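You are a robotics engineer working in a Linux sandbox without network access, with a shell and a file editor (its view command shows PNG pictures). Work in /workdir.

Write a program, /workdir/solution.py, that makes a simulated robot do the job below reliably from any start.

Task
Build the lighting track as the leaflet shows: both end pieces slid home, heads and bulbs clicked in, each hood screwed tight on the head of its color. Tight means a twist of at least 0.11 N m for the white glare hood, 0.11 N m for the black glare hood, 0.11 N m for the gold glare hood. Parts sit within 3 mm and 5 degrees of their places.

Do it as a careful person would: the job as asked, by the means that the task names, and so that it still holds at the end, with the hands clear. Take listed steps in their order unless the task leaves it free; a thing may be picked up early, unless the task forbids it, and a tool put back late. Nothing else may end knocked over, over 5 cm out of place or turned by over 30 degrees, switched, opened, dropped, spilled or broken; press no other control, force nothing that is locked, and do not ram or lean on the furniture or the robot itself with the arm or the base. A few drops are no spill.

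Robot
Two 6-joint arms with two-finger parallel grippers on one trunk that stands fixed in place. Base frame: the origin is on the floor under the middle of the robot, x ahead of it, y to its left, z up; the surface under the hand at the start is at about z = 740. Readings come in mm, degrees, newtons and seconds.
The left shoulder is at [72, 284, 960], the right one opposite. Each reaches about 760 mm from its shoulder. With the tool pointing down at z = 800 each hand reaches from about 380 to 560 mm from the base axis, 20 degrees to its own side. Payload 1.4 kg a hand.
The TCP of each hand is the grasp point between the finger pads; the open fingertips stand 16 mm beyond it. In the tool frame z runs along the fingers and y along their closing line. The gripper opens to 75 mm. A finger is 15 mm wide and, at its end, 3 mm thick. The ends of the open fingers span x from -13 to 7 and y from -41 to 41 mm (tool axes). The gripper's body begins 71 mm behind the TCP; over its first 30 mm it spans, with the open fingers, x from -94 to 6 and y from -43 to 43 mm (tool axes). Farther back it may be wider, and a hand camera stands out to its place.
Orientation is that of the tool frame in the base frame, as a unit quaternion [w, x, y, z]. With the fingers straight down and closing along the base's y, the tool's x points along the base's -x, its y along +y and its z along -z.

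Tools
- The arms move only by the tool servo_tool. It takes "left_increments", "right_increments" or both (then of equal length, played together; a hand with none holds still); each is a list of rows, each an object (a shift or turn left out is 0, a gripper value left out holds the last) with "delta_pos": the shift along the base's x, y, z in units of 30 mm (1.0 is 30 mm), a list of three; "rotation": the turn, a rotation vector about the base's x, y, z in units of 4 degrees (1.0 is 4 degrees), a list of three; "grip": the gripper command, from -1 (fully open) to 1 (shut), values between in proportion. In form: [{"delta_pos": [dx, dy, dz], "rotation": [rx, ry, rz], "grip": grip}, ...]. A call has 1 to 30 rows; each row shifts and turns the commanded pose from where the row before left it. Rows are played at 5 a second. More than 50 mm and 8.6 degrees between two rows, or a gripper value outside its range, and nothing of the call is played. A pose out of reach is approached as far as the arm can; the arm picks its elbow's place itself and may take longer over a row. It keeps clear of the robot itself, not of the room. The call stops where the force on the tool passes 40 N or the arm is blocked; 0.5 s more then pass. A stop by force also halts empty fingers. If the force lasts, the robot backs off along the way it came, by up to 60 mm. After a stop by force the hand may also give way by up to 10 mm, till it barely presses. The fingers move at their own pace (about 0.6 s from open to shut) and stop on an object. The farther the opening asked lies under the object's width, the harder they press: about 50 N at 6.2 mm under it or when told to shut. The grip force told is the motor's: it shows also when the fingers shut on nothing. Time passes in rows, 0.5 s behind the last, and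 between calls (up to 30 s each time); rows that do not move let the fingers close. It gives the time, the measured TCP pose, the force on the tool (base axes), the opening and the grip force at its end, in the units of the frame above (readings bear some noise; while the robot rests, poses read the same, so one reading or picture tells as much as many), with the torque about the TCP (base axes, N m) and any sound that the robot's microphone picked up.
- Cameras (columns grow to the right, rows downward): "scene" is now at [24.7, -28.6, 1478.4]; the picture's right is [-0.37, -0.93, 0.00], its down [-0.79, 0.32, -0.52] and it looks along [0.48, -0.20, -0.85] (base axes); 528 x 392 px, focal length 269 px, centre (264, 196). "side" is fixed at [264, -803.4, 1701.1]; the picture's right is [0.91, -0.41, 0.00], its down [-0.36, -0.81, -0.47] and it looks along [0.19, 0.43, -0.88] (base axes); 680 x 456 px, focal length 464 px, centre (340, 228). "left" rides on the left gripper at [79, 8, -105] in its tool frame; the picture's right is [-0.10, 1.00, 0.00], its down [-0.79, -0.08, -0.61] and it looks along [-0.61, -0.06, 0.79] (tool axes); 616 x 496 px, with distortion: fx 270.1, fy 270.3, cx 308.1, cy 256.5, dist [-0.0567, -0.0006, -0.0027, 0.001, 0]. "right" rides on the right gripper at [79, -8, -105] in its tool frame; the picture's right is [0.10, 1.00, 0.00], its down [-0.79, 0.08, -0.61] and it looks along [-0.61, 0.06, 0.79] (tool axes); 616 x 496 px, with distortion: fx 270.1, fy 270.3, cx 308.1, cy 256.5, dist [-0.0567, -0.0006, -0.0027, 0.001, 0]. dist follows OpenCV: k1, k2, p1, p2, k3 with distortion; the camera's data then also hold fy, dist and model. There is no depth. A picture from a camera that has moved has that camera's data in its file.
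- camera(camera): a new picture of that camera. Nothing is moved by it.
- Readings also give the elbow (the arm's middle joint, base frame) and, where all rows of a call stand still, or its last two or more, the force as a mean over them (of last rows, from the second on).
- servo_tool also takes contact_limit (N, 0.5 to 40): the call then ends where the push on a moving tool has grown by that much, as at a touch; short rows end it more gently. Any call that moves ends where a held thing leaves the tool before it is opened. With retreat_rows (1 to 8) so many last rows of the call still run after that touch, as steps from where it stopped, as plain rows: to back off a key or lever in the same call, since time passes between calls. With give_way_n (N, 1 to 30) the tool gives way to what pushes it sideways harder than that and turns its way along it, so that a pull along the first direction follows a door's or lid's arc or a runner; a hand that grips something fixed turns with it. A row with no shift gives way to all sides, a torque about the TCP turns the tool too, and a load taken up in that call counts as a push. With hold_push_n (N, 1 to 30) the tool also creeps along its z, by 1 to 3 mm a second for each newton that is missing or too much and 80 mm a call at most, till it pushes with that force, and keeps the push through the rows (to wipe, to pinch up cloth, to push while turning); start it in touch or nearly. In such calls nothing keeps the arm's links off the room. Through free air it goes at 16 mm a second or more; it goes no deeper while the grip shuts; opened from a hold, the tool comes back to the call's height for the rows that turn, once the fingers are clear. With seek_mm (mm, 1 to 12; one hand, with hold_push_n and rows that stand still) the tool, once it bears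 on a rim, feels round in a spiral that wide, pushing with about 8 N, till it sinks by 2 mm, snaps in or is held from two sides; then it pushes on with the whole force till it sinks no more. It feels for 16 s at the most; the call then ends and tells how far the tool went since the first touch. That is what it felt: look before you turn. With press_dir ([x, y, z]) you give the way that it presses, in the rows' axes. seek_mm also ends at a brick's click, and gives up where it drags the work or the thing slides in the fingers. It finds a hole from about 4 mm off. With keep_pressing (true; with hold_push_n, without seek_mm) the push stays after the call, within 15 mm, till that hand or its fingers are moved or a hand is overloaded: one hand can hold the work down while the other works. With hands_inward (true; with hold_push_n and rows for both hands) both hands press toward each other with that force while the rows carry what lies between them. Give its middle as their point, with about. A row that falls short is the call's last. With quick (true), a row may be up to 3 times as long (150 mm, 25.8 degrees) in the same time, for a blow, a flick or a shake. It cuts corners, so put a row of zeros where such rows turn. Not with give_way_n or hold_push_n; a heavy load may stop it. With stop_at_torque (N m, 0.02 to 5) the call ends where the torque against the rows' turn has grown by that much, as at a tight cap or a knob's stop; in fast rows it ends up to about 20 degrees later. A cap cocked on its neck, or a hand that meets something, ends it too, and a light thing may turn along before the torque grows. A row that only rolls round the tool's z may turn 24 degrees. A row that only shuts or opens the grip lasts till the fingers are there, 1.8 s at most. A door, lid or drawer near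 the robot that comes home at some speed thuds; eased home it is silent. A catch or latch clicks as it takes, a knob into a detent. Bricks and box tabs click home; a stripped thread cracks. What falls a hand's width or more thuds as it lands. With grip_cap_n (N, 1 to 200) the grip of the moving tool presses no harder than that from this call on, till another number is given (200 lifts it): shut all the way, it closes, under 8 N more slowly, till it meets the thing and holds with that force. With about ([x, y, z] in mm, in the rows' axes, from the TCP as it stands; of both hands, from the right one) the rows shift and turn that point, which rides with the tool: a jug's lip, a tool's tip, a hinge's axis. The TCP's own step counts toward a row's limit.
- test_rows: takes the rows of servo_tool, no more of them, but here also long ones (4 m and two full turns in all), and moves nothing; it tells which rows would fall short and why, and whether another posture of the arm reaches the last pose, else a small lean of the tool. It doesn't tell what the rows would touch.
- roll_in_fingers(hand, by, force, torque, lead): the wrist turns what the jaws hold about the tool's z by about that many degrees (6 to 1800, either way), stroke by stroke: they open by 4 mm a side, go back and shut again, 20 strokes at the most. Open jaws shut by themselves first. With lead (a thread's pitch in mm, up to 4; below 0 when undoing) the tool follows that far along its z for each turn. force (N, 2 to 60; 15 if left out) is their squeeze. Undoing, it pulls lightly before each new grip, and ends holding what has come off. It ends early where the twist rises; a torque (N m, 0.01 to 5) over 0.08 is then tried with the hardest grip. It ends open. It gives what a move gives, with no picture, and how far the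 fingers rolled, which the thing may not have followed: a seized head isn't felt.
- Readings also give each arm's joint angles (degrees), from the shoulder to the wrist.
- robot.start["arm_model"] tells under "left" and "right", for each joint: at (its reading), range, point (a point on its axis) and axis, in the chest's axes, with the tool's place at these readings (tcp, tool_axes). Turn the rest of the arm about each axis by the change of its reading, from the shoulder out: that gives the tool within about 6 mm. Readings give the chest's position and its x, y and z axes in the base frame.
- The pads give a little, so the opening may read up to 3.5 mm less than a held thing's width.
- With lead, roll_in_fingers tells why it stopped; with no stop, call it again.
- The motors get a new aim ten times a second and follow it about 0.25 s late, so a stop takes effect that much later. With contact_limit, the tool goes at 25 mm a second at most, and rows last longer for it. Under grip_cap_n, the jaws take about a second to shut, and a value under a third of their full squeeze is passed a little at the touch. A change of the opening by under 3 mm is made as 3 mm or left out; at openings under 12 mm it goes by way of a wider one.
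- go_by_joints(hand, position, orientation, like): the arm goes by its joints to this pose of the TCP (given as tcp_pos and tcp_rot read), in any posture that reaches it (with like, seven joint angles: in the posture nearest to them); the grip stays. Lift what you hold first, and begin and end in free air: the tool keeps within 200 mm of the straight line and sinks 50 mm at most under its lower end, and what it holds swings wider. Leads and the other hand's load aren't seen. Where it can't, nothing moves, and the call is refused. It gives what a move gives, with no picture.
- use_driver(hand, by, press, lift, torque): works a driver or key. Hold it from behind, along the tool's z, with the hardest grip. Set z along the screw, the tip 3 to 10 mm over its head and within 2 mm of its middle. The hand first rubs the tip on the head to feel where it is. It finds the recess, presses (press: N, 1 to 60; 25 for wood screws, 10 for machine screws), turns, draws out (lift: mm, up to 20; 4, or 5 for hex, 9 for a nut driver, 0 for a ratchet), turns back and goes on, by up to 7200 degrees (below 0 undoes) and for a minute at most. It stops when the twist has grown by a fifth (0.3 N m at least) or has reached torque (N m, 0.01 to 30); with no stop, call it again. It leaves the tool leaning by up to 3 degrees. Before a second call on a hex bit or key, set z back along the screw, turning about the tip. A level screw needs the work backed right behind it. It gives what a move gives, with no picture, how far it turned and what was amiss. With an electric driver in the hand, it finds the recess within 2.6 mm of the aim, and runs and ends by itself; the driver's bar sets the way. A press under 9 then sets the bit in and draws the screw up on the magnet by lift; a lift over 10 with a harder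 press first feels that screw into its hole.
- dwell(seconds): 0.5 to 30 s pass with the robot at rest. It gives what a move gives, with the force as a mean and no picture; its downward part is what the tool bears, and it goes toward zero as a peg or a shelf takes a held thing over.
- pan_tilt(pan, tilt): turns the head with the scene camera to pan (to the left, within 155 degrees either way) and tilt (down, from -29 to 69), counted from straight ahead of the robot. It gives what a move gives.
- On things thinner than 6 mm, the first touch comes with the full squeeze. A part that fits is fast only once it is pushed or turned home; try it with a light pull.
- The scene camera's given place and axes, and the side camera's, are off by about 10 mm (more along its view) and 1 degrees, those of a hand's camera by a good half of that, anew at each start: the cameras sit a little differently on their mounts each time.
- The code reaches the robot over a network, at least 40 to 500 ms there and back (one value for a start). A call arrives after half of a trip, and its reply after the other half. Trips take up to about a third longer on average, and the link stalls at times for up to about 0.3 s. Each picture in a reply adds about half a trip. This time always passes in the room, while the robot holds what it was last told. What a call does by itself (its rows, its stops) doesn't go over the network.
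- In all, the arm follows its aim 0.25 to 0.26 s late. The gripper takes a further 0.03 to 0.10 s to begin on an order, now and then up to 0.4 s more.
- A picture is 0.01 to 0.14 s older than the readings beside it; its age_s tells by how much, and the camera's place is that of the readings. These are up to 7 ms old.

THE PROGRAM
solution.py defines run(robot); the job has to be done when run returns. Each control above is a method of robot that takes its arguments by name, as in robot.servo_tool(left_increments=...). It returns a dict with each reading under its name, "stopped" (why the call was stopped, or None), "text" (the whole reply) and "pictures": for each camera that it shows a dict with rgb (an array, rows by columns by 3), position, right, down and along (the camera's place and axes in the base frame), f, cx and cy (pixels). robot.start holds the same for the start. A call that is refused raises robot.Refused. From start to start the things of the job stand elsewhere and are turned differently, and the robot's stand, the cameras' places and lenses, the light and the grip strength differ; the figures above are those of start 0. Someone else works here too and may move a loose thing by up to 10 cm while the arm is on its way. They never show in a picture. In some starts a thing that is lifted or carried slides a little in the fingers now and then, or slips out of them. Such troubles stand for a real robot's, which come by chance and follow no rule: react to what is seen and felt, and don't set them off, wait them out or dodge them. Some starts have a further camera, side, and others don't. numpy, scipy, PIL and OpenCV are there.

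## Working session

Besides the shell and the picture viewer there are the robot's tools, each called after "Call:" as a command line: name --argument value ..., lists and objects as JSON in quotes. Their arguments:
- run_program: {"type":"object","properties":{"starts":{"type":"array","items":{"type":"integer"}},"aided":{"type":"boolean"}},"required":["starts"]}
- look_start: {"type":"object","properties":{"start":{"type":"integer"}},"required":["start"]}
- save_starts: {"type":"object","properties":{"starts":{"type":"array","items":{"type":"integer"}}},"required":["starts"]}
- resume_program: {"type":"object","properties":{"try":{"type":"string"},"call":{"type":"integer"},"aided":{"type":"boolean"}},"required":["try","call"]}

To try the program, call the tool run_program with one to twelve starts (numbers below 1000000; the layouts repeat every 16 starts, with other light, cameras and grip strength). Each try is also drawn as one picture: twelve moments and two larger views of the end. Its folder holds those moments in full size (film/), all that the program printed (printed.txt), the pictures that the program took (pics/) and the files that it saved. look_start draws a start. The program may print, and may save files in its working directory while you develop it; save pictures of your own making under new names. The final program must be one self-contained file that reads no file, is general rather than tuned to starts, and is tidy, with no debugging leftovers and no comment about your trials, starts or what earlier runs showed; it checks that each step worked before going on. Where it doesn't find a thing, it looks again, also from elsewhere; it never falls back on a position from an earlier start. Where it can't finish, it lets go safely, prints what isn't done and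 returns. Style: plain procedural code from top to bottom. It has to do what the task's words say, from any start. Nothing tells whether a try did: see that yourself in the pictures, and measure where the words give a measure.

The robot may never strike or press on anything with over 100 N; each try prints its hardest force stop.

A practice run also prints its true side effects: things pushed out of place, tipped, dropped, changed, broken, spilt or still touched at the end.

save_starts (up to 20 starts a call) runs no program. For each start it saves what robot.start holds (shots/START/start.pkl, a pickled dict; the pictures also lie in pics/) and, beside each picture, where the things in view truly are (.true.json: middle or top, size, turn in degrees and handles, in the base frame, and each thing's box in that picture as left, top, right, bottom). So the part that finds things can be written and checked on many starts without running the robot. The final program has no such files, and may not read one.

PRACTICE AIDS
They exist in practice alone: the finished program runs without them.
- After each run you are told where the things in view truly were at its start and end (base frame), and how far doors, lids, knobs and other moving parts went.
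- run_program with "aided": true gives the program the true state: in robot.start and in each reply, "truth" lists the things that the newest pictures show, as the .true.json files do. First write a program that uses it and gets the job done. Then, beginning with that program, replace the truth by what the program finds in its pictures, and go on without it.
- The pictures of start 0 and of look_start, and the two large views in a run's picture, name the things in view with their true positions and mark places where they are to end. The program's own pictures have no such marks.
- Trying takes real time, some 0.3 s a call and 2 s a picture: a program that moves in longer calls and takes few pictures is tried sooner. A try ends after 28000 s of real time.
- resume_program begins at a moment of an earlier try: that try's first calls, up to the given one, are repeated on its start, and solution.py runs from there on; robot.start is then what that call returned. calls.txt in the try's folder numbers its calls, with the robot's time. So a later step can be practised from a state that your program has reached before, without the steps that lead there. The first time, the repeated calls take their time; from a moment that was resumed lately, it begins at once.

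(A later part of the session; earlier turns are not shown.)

```bash
cd /workdir; cat src/s08_planning.py; cat dev/e15.py; cat dev/e14.py; cat dev/t105.py; cat dev/t106.py
```

```text
# ---------------------------------------------------------------- planning
# A grasp is a tool pose in a thing's frame. A stance is a tool pose in the work frame.

PAD = 9.5        # the middle of the fingers' contact lies this far beyond the TCP
HOVER = 55.0     # the tool comes in from this far off
TOUCH = 5.0      # and from this high onto a part that it is to drag
EASY_REACH = 430.0   # so far from its shoulder an arm takes a part best
REGRASP = 5.0    # the cost of setting a part down on its way
ASKEW = 7.0      # the cost of a grasp that serves only to fetch a part from an awkward place
ENTRY = {'feed': 22.0, 'cap': 22.0, 'head': 20.0, 'bulb': 42.0, 'hood': 35.0}   # so far from home a part is lined up
RIM = {'feed': 14.0, 'cap': 14.0, 'head': 10.5, 'bulb': 15.0, 'hood': 26.7}     # so far from home it begins to enter
PUSH = {'feed': 16.0, 'cap': 16.0, 'head': 22.0, 'bulb': 16.0, 'hood': 6.0}     # the force that takes it home


def opening_for(width):
    return min(OPEN, width + 17)


def grasp_sites(kind):
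    """Where a part can be pinched: a frame that closes along its y, the width, a cost, and whether it can be fitted so."""
    if kind == 'head':
        return ([(shift(0, 0, 20) @ rz(a), 58, 0, True) for a in range(0, 180, 30)]
                + [(shift(0, 0, z) @ rz(a), 58, 1, False) for a in range(15, 180, 15) for z in (13, 30)]
                + [(shift(0, y, -24) @ rz(90), 62, 1.5, False) for y in (-8, 0, 8)]
                + [(shift(x, 0, -24), 32, 2, False) for x in (-15, 0, 15)]
                + [(shift(x, y, -29) @ rx(a), 31, ASKEW - 1, False) for x, y, a in zip(*grid((-22, -16, 16, 22), (-5, 0, 5), (-90, 90)))]
                + [(shift(0, 0, 22) @ rz(a) @ rx(slant), 58, ASKEW + abs(slant) / 9, False) for a in range(0, 180, 15) for slant in (-18, -9, 9, 18)])
    if kind == 'bulb':
        return ([(shift(0, 0, 18.5), 50, 0, True), (shift(0, 0, 13.5), 50, ASKEW - 1, False), (shift(0, 0, -16), 20, ASKEW - 1, False)]
                + [(shift(0, 0, 19) @ rx(slant), 50, ASKEW, False) for slant in (-9, 9)])
    if kind == 'hood':
        return ([(shift(0, 0, 6), 58, 0, True), (shift(0, 0, 16), 58, 1, False)]
                + [(shift(0, 0, 17) @ rx(slant), 58, ASKEW, False) for slant in (-9, 9)])
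    middle = -9 if kind == 'feed' else 9
    sites = [(shift(middle, 0, 0) @ rz(a), 36, 0, True) for a in (0, 180)]
    sites += [(shift(middle, 0, z) @ rz(a + skew), 36, 2 + abs(skew) / 6, False) for a in (0, 180) for z in (0, 6) for skew in (-24, -12, 0, 12, 24)]
    sites += [(shift(middle + x, 0, 9 - abs(slant) / 3) @ rz(a + skew) @ rx(slant), 36, ASKEW + abs(skew) / 6, False)
              for x, a, skew, slant in zip(*grid((-4, 3), (0, 180), (-24, -12, 0, 12, 24), (-12, -6, 0, 6, 12))) if abs(skew * slant) < 150]
    if kind == 'feed':
        return sites + [(shift(-8, 0, 9) @ rz(a + skew), 56, ASKEW + abs(skew) / 4, False) for a in (90, 270) for skew in (-24, -12, 0, 12, 24)]
    return sites + [(rz(a + skew), 38, 2 + abs(skew) / 6, False) for a in (90, 270) for skew in (-12, 0, 12)]


def grasps(thing):
    """The ways to hold a part, and the turns that leave the part alike."""
    shape, kind = thing['model'], thing['kind']
    if 'grasps' not in shape:
        rows, itself = [], [dict(model=shape, T=np.eye(4))]
        for site, width, cost, final in grasp_sites(kind):
            tools = site @ ry(np.arange(-175, 181, 10 if kind == 'head' else 5)) @ DOWN @ shift(0, 0, -PAD)
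            snug = kind == 'head' and cost < ASKEW
            for opening, spare in ((width + 1, 0), (opening_for(width), 2)) if snug else ((width + 14, 0),):
                tools = tools[room(tools, hand_points('left', opening), itself, -1e3) > spare]
            rows += [(T, width, cost, final) for T in tools]
        shape['grasps'] = dict(zip(('poses', 'widths', 'costs', 'final'), map(np.array, zip(*rows))))
        shape['grasps']['alike'] = alike_turns(kind)
    return shape['grasps']


def hover(tools):
    """The poses from which the tool comes in: up and back, in the plane between the fingers."""
    way, across = UP - tools[..., :3, 2], tools[..., :3, 1]
    return offset(HOVER * unit(way - across[..., 2:] * across)) @ tools


def stance_costs(hand, tools, opening, obstacles, way=(), need=1.5):
    """How awkward each stance is, with the hover over it and the given shifts from it; inf where it can't be taken."""
    lean = angle_between(tools[:, :3, 2], np.negative(UP))
    costs = np.where(lean < 71 - 2 * need, (lean / 45) ** 2, np.inf)
    stages = [lambda T: T, hover] + [lambda T, step=step: offset(step) @ T for step in way]
    margin, spare, leeway = np.full(len(tools), 14.0), np.full(len(tools), 10.0), 2.4 + 0.4 * need
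    for stage in stages:
        i = np.nonzero((margin > leeway) & (costs < np.inf))[0]
        margin[i] = np.minimum(margin[i], joint_margin(joints_for(hand, stage(tools[i]))))
    for stage in stages + [lambda T: (T + hover(T)) / 2]:
        i = np.nonzero((margin > leeway) & (spare > need) & (costs < np.inf))[0]
        spare[i] = np.minimum(spare[i], room(stage(tools[i]), hand_points(hand, opening), obstacles))
    for stage in stages[:2]:
        i = np.nonzero((margin > leeway) & (spare > need) & (costs < np.inf))[0]
        for link in links_at(hand, joints_for(hand, stage(tools[i]))):
            spare[i] = np.minimum(spare[i], room(*link, obstacles) - 3)
    return np.where((margin > leeway) & (spare > need), costs + ((14 - margin) / 6) ** 2 + ((10 - spare) / 5) ** 2, np.inf)


def grasp_costs(hand, thing, poses, obstacles, among=True, way=(), need=1.5):
    """Stance costs for the part at each pose, by pose, turn that leaves it alike, and grasp."""
    if len(poses) > 24:
        return np.concatenate([grasp_costs(hand, thing, some, obstacles, among, way, need) for some in np.array_split(poses, 2)])
    table = grasps(thing)
    costs = np.full((len(poses), len(table['alike']), len(table['poses'])), np.inf)
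    for width in set(table['widths']):
        some = (table['widths'] == width) & among
        tools = poses[:, None, None] @ table['alike'][:, None] @ table['poses'][some]
        costs[:, :, some] = stance_costs(hand, tools.reshape(-1, 4, 4), opening_for(width), obstacles, way, need).reshape(tools.shape[:3])
    return costs


def home_of(thing):
    """The pose in which the part belongs."""
    return home_of(thing['base']) @ thing['seat'] if 'base' in thing else thing['T']


def forward(thing):
    """The direction in which a part goes home."""
    return home_of(thing)[:3, :3] @ {'feed': (1, 0, 0), 'cap': (-1, 0, 0)}.get(thing['kind'], (0, 0, -1))


def way_in(thing):
    """Shifts from the part's home: to where it is lined up, and to over that."""
    entry = -ENTRY[thing['kind']] * forward(thing)
    return [entry + [0, 0, z] for z in ((5, 40) if thing['kind'] in END_PIECES else (0, 18))]


def nearest_home(thing):
    """Of the poses in which the part belongs, the one that is turned most like the part."""
    homes = home_of(thing) @ alike_turns(thing['kind'], 1)
    return homes[length(between(homes, thing['T'])[:, 3:]).argmin()]


def short_of_home(thing):
    """How far the part has to go on the last, guided stretch of its way home; inf if it is not on that stretch."""
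    miss, back = between(nearest_home(thing), thing['T']), -forward(thing)
    short, slack = miss[:3] @ back, 3 if thing['kind'] == 'hood' else 1
    in_line = length(miss[:3] - short * back) < 3.5 * slack and length(miss[3:]) < 7 * slack
    return short if in_line and -4 * slack < short < RIM[thing['kind']] - 2 else np.inf


def entered(thing):
    return short_of_home(thing) < np.inf


def caught(thing):
    """Whether the part must not be lifted any more: an end piece in the track, or a hood on its thread."""
    return thing['kind'] in (*END_PIECES, 'hood') and short_of_home(thing) < 13


def fitting_costs(hand, thing, tools):
    """How ill each stance suits pushing the part home: the wrist may give way, or a head hide its own tongue from the camera."""
    q = joints_for(hand, tools)
    lag = joint_torques(hand, q, PUSH[thing['kind']] * forward(thing)) / STIFFNESS
    costs = (np.maximum(abs(lag).max(-1) - 13, 0) / 3.5) ** 2 + (np.maximum(-joint_margin(q + lag), 0) / 4) ** 2
    sight = place(home_of(thing)) - place(tools @ camera_mount(hand, ARM[hand]['errors']))
    return costs + (thing['kind'] == 'head') * np.clip((48 - angle_between(sight, forward(thing))) / 2, 0, 14)


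def home_costs(hand, thing, obstacles):
    """The cost of fitting the part with each grasp, by turn that leaves it alike and grasp."""
    table, home = grasps(thing), home_of(thing)
    costs = grasp_costs(hand, thing, home[None], obstacles, table['final'], way_in(thing))[0]
    possible = costs < np.inf
    if possible.any():
        costs[possible] += fitting_costs(hand, thing, (home @ table['alike'][:, None] @ table['poses'])[possible])
    if thing['kind'] in END_PIECES:   # the fingers must not come up against the track's end
        costs[:, room(home @ table['poses'], hand_points(hand, 31), [THINGS['track']]) < 2.6] = np.inf
    return with_strokes(costs) if thing['kind'] == 'hood' else costs


def with_strokes(costs):
    """The costs of stances round a hood, allowing for the room that the hand needs to turn it."""
    onward = np.array([np.roll(costs, k, 0) for k in range(9)])
    return onward[:4].max(0) + 0.4 * np.cumsum(onward == np.inf, 0).astype(bool).sum(0)


def free_places(thing, rests):
    """Poses on open stretches of the table in which the part could be set down."""
    cells = table_cells()
    cells = cells[(table_margin(cells) > 70) & (cells[:, 0] > 235)]
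    spare = np.min([gap(t['model'], apply(inverse(t['T']), cells)) - 35 * (t['kind'] in ('track', 'leaflet'))
                    for t in known_things(thing)], 0)
    reach = np.sort([length((cells - shoulder(hand))[:, :2]) for hand in HANDS], 0)
    worth = np.minimum(spare, 110) - 0.3 * abs(reach[0] - 370) - 0.1 * np.minimum(reach[1], 600)
    spots = []
    for i in np.argsort(-worth):
        if spare[i] > thing['model']['radius'] + 15 and reach[0, i] < 560 and all(length(cells[i] - s) > 85 for s in spots):
            spots.append(cells[i])
    turns = np.concatenate([rz(np.arange(0, 360, 360 if thing['kind'] in ROUND and abs(rest[2, 2]) > 0.99 else 30)) @ rest for rest in rests])
    return (offset(np.array(spots[:18]).reshape(-1, 3) * [1, 1, 0])[:, None] @ resting(thing, turns)).reshape(-1, 4, 4)


def plan(thing, ignored=(), aside=False, need=1.5):
    """The first leg of the part's way home, or with aside to any free place: hand, grasp, pose to set it down in.

    The last is None where the leg ends at the part's home. Gives None if there is no way.
    """
    table = grasps(thing)
    obstacles = obstacles_but(thing, *ignored)
    taking = np.array([grasp_costs(h, thing, thing['T'][None], obstacles, need=need)[0] for h in HANDS])
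    taking = taking + table['costs'] + thing['shunned']
    fitting = np.array([home_costs(h, thing, obstacles).min(0) for h in HANDS]) + (np.inf if aside else 0)
    if taking.min() == np.inf or (fitting.min() == np.inf and not aside):
        return None
    to_go, setting = fitting, None
    for rests, enough in ((1, REGRASP + 2), (STEADY_RESTS[thing['kind']], 1e3)):
        if (taking.min(1) + to_go).min() < enough or caught(thing):
            break
        places = free_places(thing, RESTS[thing['kind']][:rests])
        if not len(places):
            break
        first = np.minimum(taking.min(1), 1e6)
        among = (first <= np.sort(first.ravel())[:12].max()) & (first < 1e6) | (table['final'] | (rests > 1) & (table['costs'] < ASKEW)) & (not aside)
        there = np.array([grasp_costs(h, thing, places, obstacles, some).min(1) for h, some in zip(HANDS, among)]) + table['costs']
        stale = sum(8 * (length(between(T, places) / [30, 30, 30, 25, 25, 25]) < 1) for T in thing['lain']) + np.zeros(len(places))
        for _ in range(4):
            onward = np.zeros(len(places)) if aside else (there + to_go[:, None]).min((0, 2))
            setting = there + (onward + stale)[:, None] + REGRASP
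            to_go = np.minimum(fitting, setting.min(1))
    total = taking + to_go[:, None]
    if total.min() == np.inf:
        return None
    h, k, g = np.unravel_index(total.argmin(), total.shape)
    rest = None if fitting[h, g] <= to_go[h, g] else places[setting[h, :, g].argmin()]
    return dict(hand=HANDS[h], grasp=table['alike'][k] @ table['poses'][g], width=table['widths'][g],
                opening=opening_for(table['widths'][g]), rest=rest, cost=total.min())


def drag_steps(hand, thing, ignored):
    """Shifts along the table that are free for a part, those first that leave it easiest to take; with their costs."""
    bearing, far = grid(np.arange(0, 360, 15), (20, 35, 55, 80, 110))
    steps = apply(rz(bearing), [1, 0, 0]) * far[:, None]
    ways = offset(np.multiply.outer(np.linspace(0.2, 1, 8), steps)) @ thing['T']
    spare = room(ways.reshape(-1, 4, 4), skin(thing['model']), known_things(thing, *ignored), 0).reshape(8, -1).min(0)
    worse = abs(length(place(ways[-1]) - shoulder(hand)) - EASY_REACH) - abs(length(place(thing['T']) - shoulder(hand)) - EASY_REACH)
    free = np.nonzero((spare > 5) & (table_margin(place(ways[-1])) > 50) & (worse < 5))[0]
    if not len(free):
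        return []
    ends = np.concatenate([nudged(ways[-1, free], [0, 0, 0, 0, 0, yaw]) for yaw in (-10, 0, 10)])
    table = grasps(thing)
    taking = grasp_costs(hand, thing, ends, obstacles_but(*loose_parts()), table['costs'] < ASKEW) + table['costs']
    costs = np.minimum(taking.min((1, 2)), 20).reshape(3, -1).mean(0) + worse[free] / 10 + far[free] / 25
    return [(steps[free[i]], costs[i]) for i in np.argsort(costs)]


def drag_stances(hand, thing):
    """Many poses of the tool with its shut fingertips just over a part's flat top; on a bulb, over the near edge."""
    lean, swing, roll = RANDOM.uniform((-60, -35, -120), (68, 35, 120), (6000, 3)).T
    outward = place(thing['T']) - shoulder(hand)
    tools = rz(np.degrees(np.arctan2(outward[1], outward[0])) + swing) @ ry(-lean) @ rz(roll) @ DOWN
    tips = apply(tools, np.stack(grid((-5, 6.6), (-2.6, 2.6), 16), -1))
    if thing['kind'] == 'bulb':
        top = apply(thing['T'], [0, 0, 25.5]) - 18 * unit(outward * [1, 1, 0])
    else:
        corners = apply(thing['T'], thing['model']['solids'][thing['kind'] == 'head']['hull'])
        top = corners[np.argsort(corners[:, 2])[4:]].mean(0)
    tools = offset(top + [0, 0, TOUCH] - tips[np.arange(len(tips)), tips[..., 2].argmin(1)]) @ tools
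    return tools[room(tools, hand_points(hand, 0), [thing]) > TOUCH - 2]


def plan_drag(thing, ignored=()):
    """A leg that draws a part over the table to where it is easier to take, or None."""
    hand = min(HANDS, key=lambda h: length(place(thing['T']) - shoulder(h)))
    tools, legs = drag_stances(hand, thing), []
    for step, cost in drag_steps(hand, thing, ignored)[:10] if len(tools) else []:
        way = [share * step - [0, 0, TOUCH] for share in (0, 0.5, 1)] + [step + [0, 0, 25]]
        costs = stance_costs(hand, tools, 0, obstacles_but(thing, *ignored), way) + cost
        if costs.min() < np.inf:
            legs.append(dict(hand=hand, grasp=inverse(thing['T']) @ tools[costs.argmin()], opening=0, step=step, cost=costs.min()))
    return min(legs, key=cost_of, default=None)


def in_the_way(thing):
    """A loose part that lies where this one has to go in."""
    track = np.array([offset(step * f) @ home_of(thing) for step in way_in(thing) for f in (0, 0.5, 1)])
    return next((t for t in loose_parts(thing) if room(track, skin(thing['model']), [t], 0).min() < 5), None)


def loose_parts(*left_out):
    return [t for t in known_things(*left_out) if t['kind'] in ENTRY and not t['fitted']]


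def neighbours(thing, *poses):
    """The loose parts that lie nearest to the given poses of a part."""
    return sorted(loose_parts(thing), key=lambda t: min(length(place(t['T']) - place(T)) for T in poses))[:4]


def hardship(part):
    """The cost of taking a loose part once the parts before it stand on the track."""
    earlier = [{**THINGS[name], 'T': home_of(THINGS[name])} for name in STEPS[:STEPS.index(part['name'])]]
    costs = [grasp_costs(hand, part, part['T'][None], obstacles_but(*loose_parts()) + earlier) for hand in HANDS]
    return (np.array(costs) + grasps(part)['costs']).min()


def cost_of(leg):
    return leg['cost'] if leg else np.inf


def making_room(thing, suspects, need=1.5, bar=np.inf):
    """One of the suspects, or a part that shuts one in, with a leg that takes it aside for less than the bar; or None."""
    for suspect in sorted(suspects, key=lambda t: t['cleared']):
        for part in [suspect] + [t for t in neighbours(suspect, suspect['T'])[:2] if t is not thing]:
            leg = plan(part, aside=True, need=need)
            if cost_of(leg) < bar and (part is suspect or cost_of(plan(suspect, [part], aside=True, need=need)) < bar):
                part['cleared'] += 1
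                return part, leg
    return None


def dragging(part):
    """The part with a leg that drags it, or a neighbour with a leg that makes room for that; or None."""
    if part['kind'] in ROUND:
        return None
    part['cleared'] += 1
    leg = plan_drag(part)
    return (part, leg) if leg else making_room(part, [t for t in neighbours(part, part['T']) if plan_drag(part, [t])], bar=3 * ASKEW)


def fetching(thing):
    """A part with a leg that gets it out of an awkward place in good time, before heads stand in the way; or None."""
    for part in loose_parts(thing) if thing['kind'] == 'head' else []:
        if part['cleared'] < 4 and hardship(part) > ASKEW + 3:
            choice = making_room(thing, [part]) or dragging(part) or making_room(thing, [part], need=-1.5)
            if choice:
                return choice
    if thing['cleared'] < 4 and not entered(thing) and hardship(thing) > (ASKEW + 3 if thing['kind'] in END_PIECES else 3 * ASKEW):
        return dragging(thing)
    return None


def carrying(thing, need):
    """The part with the first leg of its way home, or a neighbour with a leg that makes room for that; or None."""
    blocker = in_the_way(thing)
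    if blocker:
        return making_room(thing, [blocker], need)
    leg = plan(thing, need=need)
    if cost_of(leg) < 2 * ASKEW:
        return thing, leg
    near, bar = neighbours(thing, thing['T'], home_of(thing)), cost_of(leg) - 4
    suspects = [t for t in near if (t['cleared'] < 2 or not leg) and cost_of(plan(thing, [t], need=need)) < bar]
    if not suspects and not leg and plan(thing, near, need=need):
        suspects = near
    return making_room(thing, suspects, need, bar) or leg and (thing, leg)


def tipping(thing):
    """A bulb that stands just beyond the fingers' grasp, with a leg that tips it over toward the robot; or None."""
    stranded = thing['kind'] == 'bulb' and thing['T'][2, 2] > 0.99 and not entered(thing) and hardship(thing) == np.inf
    leg = plan_drag(thing) if stranded else None
    return leg and (thing, leg)


def next_leg(thing):
    """The part to move next, so that this one gets home, and its leg."""
    choice = fetching(thing) or carrying(thing, 1.5) or carrying(thing, -1.5) or tipping(thing)
    if not choice:
        raise Setback(f'no way to take the {thing["name"]} to its place')
    return choice
def run(robot):
    try:
        survey(robot); checkpoint('survey')
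        install(THINGS['power feed']); checkpoint('powerfeed_done')
        t = THINGS['end cap']
        for k in range(4):
            checkpoint(f'cap{k}')
            try: advance(t)
            except Setback as e: print(f'Trying again: {e}.')
            if t['fitted']: break
    finally:
        save_log()
        for n in NOTES:
            if n[1] in ('leg', 'down', 'flip', 'inspect'): _print(n[0], *[np.round(x, 2 if isinstance(x, float) else 0) if isinstance(x, (float, np.ndarray)) else x for x in n[1:]])
_measure_hold = measure_hold
BLIND = [False]
def measure_hold(hand, view):
    if BLIND[0]:
        ARM[hand]['load']['T'] = view['tool'] @ ARM[hand]['hold']
        return 0.3
    return _measure_hold(hand, view)
def run(robot):
    t0 = time.time()
    try:
        survey(robot)
        for k, name in enumerate(STEPS[2:5]):
            thing = THINGS[name]; table = grasps(thing)
            costs = np.array([grasp_costs(h, thing, thing['T'][None], obstacles_but(thing))[0, 0] for h in HANDS]) + table['costs']
            high = abs(apply(table['poses'], [0, 0, PAD])[:, 2] - 30) < 1
            skew = abs(table['poses'][:, 0, 1] * table['poses'][:, 1, 1]) > 0.3
            costs = costs + 3 * ~high + 4 * ~skew + 50 * (table['widths'] != 58)
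            h, g = np.unravel_index(costs.argmin(), costs.shape)
            if costs.min() > 40:
                _print(name, 'skipped'); continue
            hand, leg = HANDS[h], dict(hand=HANDS[h], grasp=table['poses'][g], width=58, opening=75)
            BLIND[0] = k == 1
            try:
                command('servo_tool', **{hand + '_increments': [{'delta_pos': [0, 0, 0.01]}], 'grip_cap_n': 5})
                take_hold(thing, leg)
                back_off(hand)
                command('servo_tool', **{hand + '_increments': [{'delta_pos': [0, 0, 0.01], 'grip': 1}] * 3, 'grip_cap_n': 200})
                before = ARM[hand]['hold']
                try:
                    check_hold(hand)
                finally:
                    note('swing', name, between(before, ARM[hand]['hold']))
            except Setback as e:
                print(f'Trying again: {e}.')
            for _ in range(4):
                try:
                    free_hands(); BLIND[0] = False
                    for part in missing_things(): find_again(part)
                    break
                except Setback as e:
                    print(f'Trying again: {e}.')
                    if not ARM[hand]['load']: BLIND[0] = False
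            BLIND[0] = False
        clear_hands()
        for name in STEPS[2:5]:
            T = THINGS[name]['T']
            _print(name, None if T is None else (place(T).round(), round(angle_between(T[:3, 2], UP))))
    finally:
        save_log()
        for n in NOTES:
            if n[1] in ('swing', 'hold', 'down'): _print(n[0], *[np.round(x, 2 if isinstance(x, float) else 0) if isinstance(x, (float, np.ndarray)) else x for x in n[1:]])
        _print(f'real {time.time() - t0:.0f}')
import pickle,glob,numpy as np
np.set_printoptions(precision=1,suppress=True,linewidth=190)
rows=[]
for f in sorted(glob.glob('/workdir/runs/03[234]_start*/log.pkl')):
    D=pickle.load(open(f,'rb')); name=None; hand=None
    for n in D['notes']:
        if n[1]=='leg': name=n[2]; hand=n[3]
        if n[1]=='twist': tw=n
        if n[1]=='seat' and 'hood' in (name or ''):
            tr=D['log'][n[0]-1][2].get('truth') or []
            c=name.split()[0]
            g=lambda s:next((t for t in tr if t['name']==s),None)
            hd,he=g(c+' glare hood'),g(c+' track head')
            if hd and he: rows.append((f.split('/')[-2],name,hand,np.array(hd['centre'])-he['centre'],hd['centre'][2],hd.get('tilt'),he.get('tilt'),n[4],tw[4]))
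print(len(rows)); print([t for t in tr if 'hood' in t['name']][0])
d=np.array([np.hypot(*r[3][:2]) for r in rows]); print(np.percentile(d,[50,75,90,95,99,100]))
for i in np.argsort(-d)[:16]: print(*rows[i])
print()
for i in np.argsort(-np.array([np.hypot(*r[7][:2]) for r in rows]))[:8]: print(*rows[i])
exec(open('/workdir/dev/lib.py').read())
restore(None,'/workdir/runs/034_start72/ck_bulb2_done.pkl'); t=THINGS['bulb 3']; T0=t['T'].copy(); print(place(T0),place(THINGS['track']['T']))
tr=place(THINGS['track']['T'])-[561,20,740]
for p in ([776,-358],[795,-340],[805,-335],[812,-330],[821,-328],[830,-328],[840,-328],[850,-328]):
    t.update(T=offset(np.r_[p,T0[2,3]]+tr*[1,1,0]),cleared=0,lain=[]); t0=time.time()
    try:
        part,leg=next_leg(t); tool=t['T']@leg['grasp']
        print(p,part['name'],leg['hand'],round(leg['cost'],1),leg.get('step'),'lean',round(angle_between(tool[:3,2],[0,0,-1])),round(time.time()-t0),end=' ')
        if 'step' in leg:
            out=[]
            for yaw in (-60,-30,0,30,60):
              for d in (15,30):
                T=offset(place(t['T'])*[1,1,0]-[d,0,0])@resting(t,rz(yaw-90)@rx(66.6)); k=t['T']; t['T']=T
                out.append(round(cost_of(plan(t) or plan(t,need=-1.5)),0)); t['T']=k
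            print(out,T[:3,2],end='')
        print()
    except Setback as e: print(p,e)
```

```bash
cd /workdir; cat src/s05_motion.py
```

```text
# ---------------------------------------------------------------- clearance

OPEN = 75.0
FAR = 40.0   # clearances are not told apart beyond this
CHEST = model([box(-250, 160, -430, 430, 792, 863, 'black', step=200)])
FOREARM_BALLS = np.array([[x, 0, 60, 40.0] for x in (125, 165, 205)])
WRIST_BALLS = np.array([[0, 0, 0, 45.0], [0, 0, -60, 40], [48, 0, -35, 38], [48, 0, -74, 40], [70, 0, -74, 44]])
HAND_POINTS = {}


def hand_points(hand, width):
    """Points on the fingers and balls round the rest of the hand: rows of x, y, z, radius in the tool frame."""
    key = (hand, round(width))
    if key not in HAND_POINTS:
        rows = []
        for z in (16, 8, 0, -10, -20, -32, -45, -58):
            back = np.interp(z, (-58, 13, 16), (-72, -6.5, -5))
            thick = np.interp(z, (-58, -13, 16), (27, 7.7, 2.6))
            for x in np.linspace(back, 6.6, int((6.6 - back) / 11) + 2):
                rows += [(x, s * (width / 2 + y), z, 0) for s in (1, -1) for y in (0, thick)]
        rows += [(x, s * (width / 2 + y), -58, 3) for x in (-81, -70) for s in (1, -1) for y in (3, 26)]
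        rows += [(-97, s * (width / 2 + y), -55, 3) for s in (1, -1) for y in (14, 27)]
        half = max(36, width / 2 + 18)
        rows += [(x, y, -76, 11) for x in np.linspace(-85, -2, 6) for y in np.linspace(-half, half, 7)]
        rows += [(-44, 0, z, 34) for z in (-105, -135, -165, -195)]
        rows += [(x, 4 * SIDE[hand], -114, 10) for x in (0, 15, 30, 45, 60)]
        HAND_POINTS[key] = np.array(rows)
    camera = apply(camera_mount(hand, ARM[hand]['errors']), np.stack(grid((-15, 0, 15), (-9, 0, 9), (-3, -19)), -1))
    return np.vstack([HAND_POINTS[key], np.pad(camera, ((0, 0), (0, 1)), constant_values=5)]).astype(np.float32)


def skin(shape):
    """Points all over a model, as rows of x, y, z, 0."""
    if 'skin' not in shape:
        rows = [shape['edges'][::3, :3]]
        a = np.arange(16) * np.pi / 8
        for r0, z0, r1, z1, _, _ in shape['cones']:
            rows += [np.c_[r * np.cos(a), r * np.sin(a), z + 0 * a] for r, z in np.linspace((r0, z0), (r1, z1), 4)[1:-1]]
        shape['skin'] = np.pad(np.vstack(rows), ((0, 0), (0, 1))).astype(np.float32)
    return shape['skin']


def room(poses, balls, obstacles, floor=TABLE):
    """For each pose, the least clearance of the balls that ride on it from the floor and from the obstacles."""
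    if len(poses) > 2000:
        return np.concatenate([room(some, balls, obstacles, floor) for some in np.array_split(poses, len(poses) // 2000 + 1)])
    points, radii = balls[:, :3], balls[:, 3]
    least = np.minimum((poses[:, 2, :3] @ points.T - radii).min(1) + poses[:, 2, 3] - floor, FAR)
    extent = (length(points) + radii).max()
    for obstacle in obstacles:
        hull, local = obstacle['model']['hull'], inverse(obstacle['T']) @ poses
        middle, half = (hull.max(0) + hull.min(0)) / 2, (hull.max(0) - hull.min(0)) / 2
        near = np.nonzero((least > -15) & (length(np.maximum(abs(place(local) - middle) - half, 0)) < extent + FAR))[0]
        for first in range(0, len(near), 200):
            rows = near[first:first + 200]
            X = apply(local[rows], points)
            i, j = np.nonzero((abs(X - middle) - half).max(-1) - radii < least[rows, None])
            if len(i):
                np.minimum.at(least, rows[i], gap(obstacle['model'], X[i, j]) - radii[j])
    return least


def obstacles_but(*left_out):
    """The robot's chest and all known things but the given ones."""
    drift = np.mean([apply(arm_base(h, ARM[h]['errors']), shoulder(h)) - shoulder(h) for h in HANDS], 0)
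    return known_things(*left_out) + [dict(model=CHEST, T=offset(drift * [1, 1, 0]))]


def links_at(hand, q):
    """The forearm and the wrist at rows of joint angles: for each its poses and the balls that ride on it."""
    frames, base = arm_frames(hand, q), arm_base(hand, ARM[hand]['errors'])
    return [(base @ frames[2], FOREARM_BALLS), (base @ frames[3], WRIST_BALLS)]


def arm_room(hand, q):
    """For each row of joint angles, the clearance of the arm and its load: from things, and from the cruising level."""
    arm = ARM[hand]
    balls, load = hand_points(hand, width_of(hand)), arm['load']
    if load:
        carried = skin(load['model']).copy()
        carried[:, :3] = apply(arm['hold'], carried[:, :3])
        balls = np.vstack([balls, carried])
    bodies = [(true_tool(hand, q, arm['errors']), balls)] + links_at(hand, q)
    return np.min([[room(*body, obstacles_but(load)), room(*body, [], CRUISE)] for body in bodies], 0).T


# ---------------------------------------------------------------- moving

ROBOT = {}
FRICTION = np.array([0.08, 0.22, 0.12, 0.5, 0.55, 0.45])   # how far each joint trails its aim
STIFFNESS = np.array([5.3, 5.3, 5.2, 0.215, 0.195, 0.17])   # N m for each degree that it is held behind its aim
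MOST_LAG = 19.5       # a joint that is held farther behind counts as blocked
CRUISE = TABLE + 62   # journeys pass above every loose part
NO_FORCE = np.zeros(3)


class Setback(Exception):
    """A step did not work out and has to be planned anew."""


TROUBLES = (Setback, ValueError, IndexError, cv2.error)   # the last three come of a picture or a search that yields nothing


def command(name, **arguments):
    try:
        reply = getattr(ROBOT['robot'], name)(**arguments)
    except ROBOT['robot'].Refused as refusal:
        raise Setback(f'{name} was refused: {refusal}') from None
    if 'left_tcp_pos' in reply:
        ROBOT['reading'] = reply
    return reply


def joints_of(hand):
    """The joint angles, worked out from the tool's reading, which is the finer one."""
    reading = ROBOT['reading']
    w, x, y, z = reading[hand + '_tcp_rot']
    told = np.delete(np.array(reading[hand + '_joint angles'], float), 2)
    q = nominal_joints(hand, pose(Rotation.from_quat([x, y, z, w]).as_matrix(), reading[hand + '_tcp_pos']))
    return q if abs(q - told).max() < 0.5 else told


def width_of(hand):
    return float(ROBOT['reading'][hand + '_width'])


def tool_of(hand):
    return true_tool(hand, joints_of(hand), ARM[hand]['errors'])


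def joints_for(hand, T):
    return true_joints(hand, T, ARM[hand]['errors'])


def reachable(hand, T):
    """Joint angles within their limits that give the pose, or all but give it."""
    q = within_limits(joints_for(hand, T))
    if length(place(true_tool(hand, q, ARM[hand]['errors'])) - place(T)).max() > 8:
        raise Setback('a pose is out of reach')
    return q


def rows_for(poses):
    steps = between(poses[:-1], poses[1:])
    return [{'delta_pos': (s[:3] / 30).tolist(), 'rotation': (s[3:] / 4).tolist()} for s in steps]


def send(hand, aims, force, rest=1):
    """Takes the joints' aims through the given rows, which are meant to bring about the force. Gives the last reply."""
    arm = ARM[hand]
    arm['force'] = force
    aims = np.vstack([joints_of(hand) + arm['lag'], within_limits(np.vstack([aims] + [aims[-1]] * rest))])
    rows = rows_for(nominal_tool(hand, aims))
    for first in range(0, len(rows), 30):
        reply = command('servo_tool', **{hand + '_increments': rows[first:first + 30]})
        arm['heard'] += str(reply.get('heard') or '')
        if reply['stopped']:
            break
    arm['lag'] = np.zeros(6) if reply['stopped'] else aims[-1] - joints_of(hand)
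    check_load(hand)
    return reply


def check_load(hand):
    """Makes sure that the fingers still stand apart by what they took."""
    arm = ARM[hand]
    thing = arm['load']
    if thing and width_of(hand) < 0.6 * arm['span']:
        thing['T'] = tool_of(hand) @ arm['hold']
        arm.update(load=None, hold=None)
        lose(thing)
        raise Setback(f'the {thing["name"]} slipped out of the fingers')


def play(hand, path, rest=1):
    """Follows rows of joint angles through free air, aiming ahead by the joints' friction."""
    lag, aims = ARM[hand]['lag'], []
    for step, target in zip(np.diff(np.vstack([joints_of(hand), path]), axis=0), path):
        change = np.where(abs(step) > 0.004, np.sign(step) * FRICTION, np.clip(lag, -FRICTION, FRICTION)) - lag
        lag = lag + np.sign(change) * np.minimum(abs(change), np.maximum(0.55 * FRICTION, 0.3 * abs(change)))
        aims.append(target + lag)
    reply = send(hand, aims, NO_FORCE, rest)
    ARM[hand]['lag'] = np.clip(ARM[hand]['lag'], -FRICTION, FRICTION)
    return reply


def paced(hand, waypoints, pace):
    """Rows along a line through joint waypoints, eased in and out, at up to pace mm a row."""
    dense = np.vstack([waypoints[:1]] + [np.linspace(a, b, 13)[1:] for a, b in zip(waypoints, waypoints[1:])])
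    poses = nominal_tool(hand, dense)
    steps = between(poses[:-1], poses[1:])
    effort = np.r_[0, np.cumsum(np.maximum(length(steps[:, :3]), 5.6 * length(steps[:, 3:])) + 1e-9)]
    count = int(np.ceil(effort[-1] / pace)) + 3
    speeds = np.minimum(np.minimum(np.arange(count) + 1, np.arange(count, 0, -1) * 0.6), 2)
    speeds = speeds if speeds.max() / speeds.sum() * effort[-1] <= pace * 1.1 else np.ones(count)
    marks = np.cumsum(speeds) / speeds.sum() * effort[-1]
    return np.stack([np.interp(marks, effort, column) for column in dense.T], -1)


def line_to(hand, T):
    """Joint waypoints of the straight way from where the tool is to T."""
    start = tool_of(hand)
    step = between(start, T)
    count = int(max(length(step[:3]) / 15, length(step[3:]) / 4)) + 2
    return np.vstack([joints_of(hand), reachable(hand, nudged(start, np.linspace(0, 1, count)[1:, None] * step))])


def move_straight(hand, T, pace):
    if play(hand, paced(hand, line_to(hand, T), pace))['stopped']:
        raise Setback('the hand has met something')


def settle(hand, T, tolerance=1.0):
    """Trims the tool onto T."""
    for _ in range(4):
        miss = between(tool_of(hand), T)
        if length(miss[:3]) < tolerance and length(miss[3:]) < 0.6 * tolerance:
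            return
        force = ROBOT['reading'][hand + '_contact_force']
        if force[2] > 15 or length(force) > 24:
            raise Setback('the hand has met something')
        move_straight(hand, T, 5)


def pressing_aim(hand, T, force):
    """Joint aims beyond the pose T, at which the tool stands at T if it meets this force."""
    q = reachable(hand, T)
    torques = joint_torques(hand, q, force)
    torques /= max(abs(torques / STIFFNESS).max() / MOST_LAG, 1)
    return q + torques * (1 / STIFFNESS + SAG + ARM[hand]['errors'][12:18])


def bear(hand, T, force, rows=4):
    """Lets the tool bear on the work at T with this force (N), without its soft wrist turning aside."""
    start, aim = joints_of(hand) + ARM[hand]['lag'], pressing_aim(hand, T, force)
    step = between(nominal_tool(hand, start), nominal_tool(hand, aim))
    rows = max(rows, int(length(step[:3]) / 20) + 1, int(length(step[3:]) / 4) + 1)
    return send(hand, np.linspace(start, aim, rows + 1)[1:], force)


def bear_along(hand, poses, force):
    """Like bear for a row of poses from the present one on, aiming ahead by the joints' friction."""
    aims = np.array([pressing_aim(hand, T, force) for T in poses])
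    return send(hand, aims[1:] + FRICTION * np.clip(np.diff(aims, axis=0) / 0.3, -1, 1), force)


def hang_at(hand, T, slack=1):
    """Lowers the tool to T from just above, over and over, until it comes out right. Gives the pose then aimed at."""
    aimed = shift(0, 0, -1.5) @ T
    for attempt in range(6):
        bear(hand, shift(0, 0, 7) @ aimed, NO_FORCE)
        bear(hand, aimed, NO_FORCE)
        miss = between(T, tool_of(hand))
        note('hang', miss)
        if attempt == 5 or (np.array([length(miss[:2]), abs(miss[2]), length(miss[3:])]) / slack < [0.5 + 0.1 * attempt, 1.2, 1]).all():
            return aimed
        aimed = nudged(aimed, -0.65 * np.clip(miss, -2.5, 2.5))


def loaded_tool(hand):
    """The tool's pose, allowing for how the joints give under what it bears on."""
    arm, q = ARM[hand], joints_of(hand)
    most = 1.5 * abs(joint_torques(hand, q, arm['force'])) + 2
    torques = np.clip(STIFFNESS * (arm['lag'] - np.clip(arm['lag'], -FRICTION, FRICTION)), -most, most)
    return true_tool(hand, q - (SAG + arm['errors'][12:18]) * torques, arm['errors'])


def route(hand, goal):
    """Joint waypoints to the goal that keep the hand and its load clear, or None."""
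    start = joints_of(hand)
    ends = arm_room(hand, np.array([start, goal])) - [2, 5]

    def spare(waypoints, slope, enough):
        dense = np.vstack([np.linspace(a, b, int(abs(b - a).max() / 2.5) + 2) for a, b in zip(waypoints, waypoints[1:])])
        tips = place(nominal_tool(hand, dense))
        wanted = np.minimum(ends[0] + slope * length(tips - tips[0])[:, None], ends[1] + slope * length(tips - tips[-1])[:, None])
        return (arm_room(hand, dense) - np.minimum(wanted, enough)).min()

    def raised(q, height):
        T = true_tool(hand, q, ARM[hand]['errors'])
        inward = unit((shoulder(hand) - place(T)) * [1, 1, 0])
        options = joints_for(hand, offset(np.array([0, 0, height]) + np.arange(0, 1.6, 0.3)[:, None] * height * inward) @ T)
        return within_limits(options[np.argmax(np.minimum(joint_margin(options), 3))], 3)

    tries = [[start, goal]]
    for height in (30, 60, 100, 150):
        first, middle, last = (raised(q, height) for q in (start, (start + goal) / 2, goal))
        tries += [[start, *vias, goal] for vias in ([middle], [first], [last], [first, last], [first, middle, last])]
    for height in (40, 90) * 20:
        via = raised(within_limits((start + goal) / 2 + RANDOM.normal(0, 18, 6), 8), 100)
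        tries.append([start, raised(start, height), via, raised(goal, height), goal])
    for slope, enough in ((0.15, 22), (0.03, 22), (0, 22), (0, (8, -25))):
        for waypoints in map(np.array, tries):
            if spare(waypoints, slope, enough) >= 0:
                return waypoints
    return None


def travel(hand, goal):
    """Takes the hand to the joint angles by a clear way, with the other hand parked."""
    other = HANDS[hand == 'left']
    if not ARM[other]['parked'] and not ARM[hand].get('parking'):
        park(other)
    ARM[hand]['parked'] = False
    for _ in range(3):
        waypoints = route(hand, goal)
        if waypoints is None:
            raise Setback('no clear way')
        reply = play(hand, paced(hand, waypoints, 30 if ARM[hand]['load'] else 40), rest=2)
        if ARM[hand]['load'] and reply['stopped']:
            raise Setback(f'stopped on the way: {reply["stopped"]}')
        if abs(joints_of(hand) - goal).max() < 2.5:
            return
    raise Setback('the arm does not get there')


def park(hand):
    """Swings the arm out to its own side, clear of the other arm and of the head camera's sight."""
    ARM[hand]['parking'] = True
    try:
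        travel(hand, nominal_joints(hand, shift(150, 580 * SIDE[hand], 1010) @ rz(72 * SIDE[hand]) @ DOWN))
    finally:
        ARM[hand]['parking'] = False
    ARM[hand]['parked'] = True


def set_grip(hand, width):
    grip = float(np.clip(1 - 2 * width / OPEN, -1, 1))
    command('servo_tool', **{hand + '_increments': [{'grip': grip}]})


def look(hand):
    view = make_view(command('camera', camera=hand)['pictures'][hand], hand)
    view.update(q=joints_of(hand), width=width_of(hand))
    pose_view(view)
    sort_tones(view)
    return view


def look_from_head(pan=0):
    command('pan_tilt', pan=pan, tilt=55)
    view = make_view(command('camera', camera='scene')['pictures']['scene'], 'scene')
    covered = np.zeros(view['inside'].shape, np.uint8)
    paint(covered, view, CHEST, shift(15, 0, 5), {'black': 1})
    view['clear'] = view['inside'] & (covered == 0)
    sort_tones(view)
    return view
```

```bash
cd /workdir; export OMP_NUM_THREADS=1; time python dev/t105.py; cat dev/devlog.py; cat dev/build.sh; cat dev/final.py
```

```text
95
{'name': 'white glare hood', 'centre': [561.0, 130.0, 865.0], 'size': [58.0, 58.0, 46.0], 'yaw': 116.0, 'tilt': 0, 'foot_top_z': [842.0, 888.0]}
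[  1.    1.    1.    1.4  12.1 180.2]
032_start55 black hood left [-174.   47.  -11.] 769.0 90 105 [ 0.3 -0.5 -0.8 -0.2 -0.7 -0. ] [-0.6 -1.6 -0.6 -0.3  0.6  3.5]
032_start49 white hood left [-1.  1. 59.] 865.0 1 1 [-1.1  0.5 -0.8  0.1  0.   0. ] [-0.6  2.6 -3.4  0.2  0.1  1.7]
032_start54 black hood right [ 1. -1. 60.] 866.0 1 1 [ 0.  -0.7 -0.8  0.4  0.6  0. ] [ 0.4 -2.  -0.4 -0.4 -0.4  2.3]
033_start62 black hood left [ 1. -1. 59.] 865.0 1 1 [ 0.8 -0.2 -0.6 -0.4 -0.3  0. ] [-0.  -0.8 -0.9 -0.5  0.   1.8]
033_start69 gold hood left [-1.  1. 59.] 865.0 0 0 [-0.9  0.3 -0.6 -0.3 -1.1 -0. ] [ 0.2 -1.2 -1.1  0.1  0.4  3.4]
034_start79 white hood left [ 1.  1. 60.] 866.0 1 1 [-0.1  1.3  0.4 -1.  -0.4 -0. ] [ 1.5 -1.7 -1.2 -0.7 -0.1  3.1]
032_start49 black hood right [-1.  0. 59.] 865.0 0 0 [-0.5 -0.2 -0.7 -0.1  0.5 -0. ] [-0.1  0.1 -1.   0.  -0.5  2.6]
032_start48 gold hood right [ 1.  0. 59.] 865.0 0 0 [ 0.3  0.8 -0.6  0.1 -0.  -0. ] [-0.1 -1.6 -4.9 -0.5  0.6  6.7]
032_start51 black hood left [ 1.  0. 59.] 865.0 1 1 [ 0.4  0.6  0.1 -0.8 -0.2  0. ] [ 0.2  1.5 -1.   0.1  0.2  2.8]
032_start50 black hood right [-1.  0. 59.] 865.0 0 0 [-0.5 -0.  -1.   0.2  0.8 -0. ] [-0.1 -1.2 -3.  -0.  -0.2  3.5]
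032_start50 gold hood right [-1.  0. 59.] 865.0 1 1 [-1.1 -0.2 -0.5  0.1 -1.1 -0. ] [-1.2 -1.9 -1.3 -0.   0.1  3.2]
032_start51 white hood left [ 1.  0. 59.] 865.0 1 1 [ 1.4 -0.3 -0.6  0.1  0.8 -0. ] [ 1.2 -0.2 -0.8 -0.1  0.9  2.5]
032_start53 gold hood left [ 1.  0. 59.] 865.0 1 1 [ 0.8  0.4 -0.9 -0.3 -0.  -0. ] [ 0.9 -1.1 -2.1 -0.4  0.8  3.2]
032_start55 white hood left [ 1.  0. 59.] 865.0 0 0 [-0.  -0.5 -0.2 -0.3  0.7  0. ] [-0.6 -1.6 -0.6 -0.3  0.6  3.5]
032_start48 gold hood right [ 1.  0. 59.] 865.0 1 1 [ 1.7 -0.8 -0.5  1.   1.1 -0. ] [ 1.  -2.9 -1.8 -0.8  0.8  3.4]
032_start48 black hood right [ 0. -1. 59.] 865.0 0 0 [-0.1 -0.2 -1.8  0.4  0.4 -0. ] [-0.7 -1.4 -0.8 -0.5  0.2  3.7]

032_start48 gold hood right [ 1.  0. 59.] 865.0 1 1 [ 1.7 -0.8 -0.5  1.   1.1 -0. ] [ 1.  -2.9 -1.8 -0.8  0.8  3.4]
034_start60 gold hood left [ 0.  0. 59.] 865.0 1 1 [ 1.8 -0.  -1.6 -0.9 -0.2 -0. ] [ 1.1 -3.2 -1.2  0.   0.6  3.2]
033_start65 gold hood right [-1.  0. 59.] 865.0 1 1 [-1.6  0.1  0.4 -0.  -0.9 -0. ] [ 0.8 -2.2 -1.1 -0.2 -0.6  3.6]
034_start72 white hood left [-1.  0. 59.] 865.0 1 1 [-1.6 -0.1 -0.5 -0.2  0.1 -0. ] [-1.2  1.8 -2.5  0.4 -0.8  3. ]
034_start70 gold hood right [-1.  0. 59.] 865.0 0 0 [-1.5  0.4  0.1 -0.3 -0.6  0. ] [ 1.5 -0.2 -1.7 -0.6 -0.7  2.1]
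033_start65 white hood left [ 0.  0. 59.] 865.0 0 0 [-1.4 -0.  -0.5  0.1  0.5  0. ] [-0.7  2.7 -2.2 -0.4 -0.1  1.2]
032_start51 white hood left [ 1.  0. 59.] 865.0 1 1 [ 1.4 -0.3 -0.6  0.1  0.8 -0. ] [ 1.2 -0.2 -0.8 -0.1  0.9  2.5]
034_start79 white hood left [ 1.  1. 60.] 866.0 1 1 [-0.1  1.3  0.4 -1.  -0.4 -0. ] [ 1.5 -1.7 -1.2 -0.7 -0.1  3.1]


# ---- development logging
import pickle, time, os
LOG = []; VIEWS = []; BASE_CALLS = [0]; NOTES = []; LAST_PICTURE = [None]; FOLDER = ['.']
_command = command
def command(name, **arguments):
    reply = _command(name, **arguments)
    LOG.append(pickle.dumps((name, arguments, {k: v for k, v in reply.items() if k != 'pictures'})))
    if name == 'camera': LAST_PICTURE[0] = reply['pictures'][arguments['camera']]
    return reply
_look = look
def look(hand):
    v = _look(hand)
    v['call'] = BASE_CALLS[0] + len(LOG); v['poses'] = {n: (t['T'], t['fitted']) for n, t in THINGS.items()}
    v['load'] = ARM[hand]['load'] and ARM[hand]['load']['name']; v['hold'] = ARM[hand]['hold']; v['pinch'] = ARM[hand].get('pinch'); v['truth'] = ROBOT['reading'].get('truth')
    VIEWS.append(slim(v)); return v
def slim(view):
    v = {k: v for k, v in view.items() if k not in ('smooth', 'tones', 'zone', 'rgb', 'inside', 'clear')}
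    p = dict(LAST_PICTURE[0]); p['rgb'] = cv2.imencode('.png', np.ascontiguousarray(p['rgb']))[1]
    with open('views.bin', 'ab') as f: v['at'] = f.tell(); pickle.dump(p, f)
    return v
def fat(v):
    if 'smooth' not in v:
        if 'png' in v: v['smooth'] = cv2.GaussianBlur(cv2.imdecode(v['png'], 1) * np.int16(SHADES), (0, 0), 0.7)
        else:
            with open(FOLDER[0] + '/views.bin', 'rb') as f: f.seek(v['at']); p = pickle.load(f)
            p['rgb'] = cv2.imdecode(p['rgb'], 1); v['smooth'] = make_view(p, v['camera'])['smooth']
        v['rgb'] = (v['smooth'] // SHADES).astype(np.uint8); v['inside'] = SCENE['lens', v['camera']]['inside']; mask_gripper(v)
    return v
def state():
    things = {n: {k: v for k, v in t.items() if k not in ('model', 'base')} for n, t in THINGS.items()}
    arms = {h: {**a, 'load': a.get('load') and a['load']['name']} for h, a in ARM.items()}
    return dict(things=things, arms=arms, SCENE=SCENE, TC=TABLE_COLOUR, call=BASE_CALLS[0] + len(LOG))
def checkpoint(name, **extra):
    pickle.dump({**state(), 'extra': extra}, open(f'ck_{name}.pkl', 'wb')); note('ck', name, ROBOT['reading']['time'])
def restore(robot, path):
    S = pickle.load(open(path, 'rb')) if isinstance(path, str) else path
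    if robot: ROBOT.update(robot=robot, reading=robot.start)
    THINGS.clear(); add_things()
    for n, t in S['things'].items(): THINGS[n].update({k: v for k, v in t.items() if k != 'seat'})
    for h, a in S['arms'].items(): ARM[h].update({'heard': '', 'force': NO_FORCE, **a}); ARM[h]['load'] = a['load'] and THINGS[a['load']]
    SCENE.update(S['SCENE']); TABLE_COLOUR.update(S['TC']); BASE_CALLS[0] = S['call']
    return S.get('extra')
def save_log():
    pickle.dump(dict(log=[pickle.loads(e) for e in LOG], views=VIEWS, state=state(), notes=NOTES), open('log.pkl', 'wb'))
def brief(reply, hand):
    t = reply['text']; lines = [l for l in t.split('\n') if not l.startswith(('left_', 'right_', 'chest', 'head pan', 'time', 'left joints', 'right joints'))]
    return f"w={reply[hand + '_width']} F={np.round(reply[hand + '_contact_force']).astype(int)} {reply['stopped'] or ''} " + ' '.join(lines)[:330]
np.set_printoptions(precision=1, suppress=True, linewidth=170)
def look_at(hand, point, direction, dist):
    n = 30000; d = unit(unit(direction) + RANDOM.normal(0, .25, (n, 3))); r = dist * RANDOM.uniform(.9, 1.8, n); eye = point + d * r[:, None]
    z = unit(-d + RANDOM.normal(0, .35, (n, 3))); x = unit(np.cross(z, RANDOM.normal(0, 1, (n, 3))))
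    cams = pose(np.stack([x, np.cross(z, x), z], -1), eye); tools = cams @ inverse(camera_mount(hand, ARM[hand]['errors']))
    q = joints_for(hand, tools); loc = apply(inverse(cams), point)
    ok = np.nonzero((joint_margin(q) > 4) & (abs(loc[:, 0] / loc[:, 2]) < .7) & (loc[:, 1] / loc[:, 2] > -.7) & (loc[:, 1] / loc[:, 2] < -.05) & (loc[:, 2] > 0))[0]
    ok = ok[arm_room(hand, q[ok])[:, 0] > 15]
    i = ok[np.argmin(angle_between(d[ok], direction) / 15 + r[ok] / dist * 2)]
    travel(hand, q[i]); return look(hand)
def note(*a):
    NOTES.append((BASE_CALLS[0] + len(LOG), *a))
    if VERBOSE[0]: print(' ', *[np.round(x, 1) if isinstance(x, (float, np.ndarray)) else x for x in a])
VERBOSE = [False]
def mark(thing, what, **extra):
    checkpoint(thing['name'].replace(' ', '') + '_' + what, **extra)

_print = print
def print(*a, **k):
    if a and isinstance(a[0], str) and a[0].startswith(('Trying', 'Giving', 'While')):
        note('setback', a[0]); _print(f'[{BASE_CALLS[0] + len(LOG)}]', a[0].replace('Trying again: ', ''))
    else: _print(*a, **k)
#!/bin/bash
# build.sh [extra files]
cd /workdir; cat src/s[0-9]*.py > solution.py; for f in "$@"; do cat dev/$f >> solution.py; done; python -m py_compile solution.py && wc -l solution.py
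import glob,re
s=''.join(open(f).read() for f in sorted(glob.glob('/workdir/src/s[0-9]*.py')))
s=''.join(l for l in s.splitlines(True) if not re.match(r'\s*(note|mark)\(',l))
assert not re.search(r'\b(note|mark)\(',s)
compile(s,'solution.py','exec'); open('/workdir/solution.py','w').write(s); print(len(s.splitlines()),'lines')
real	0m3.395s
user	0m2.878s
sys	0m0.481s
```

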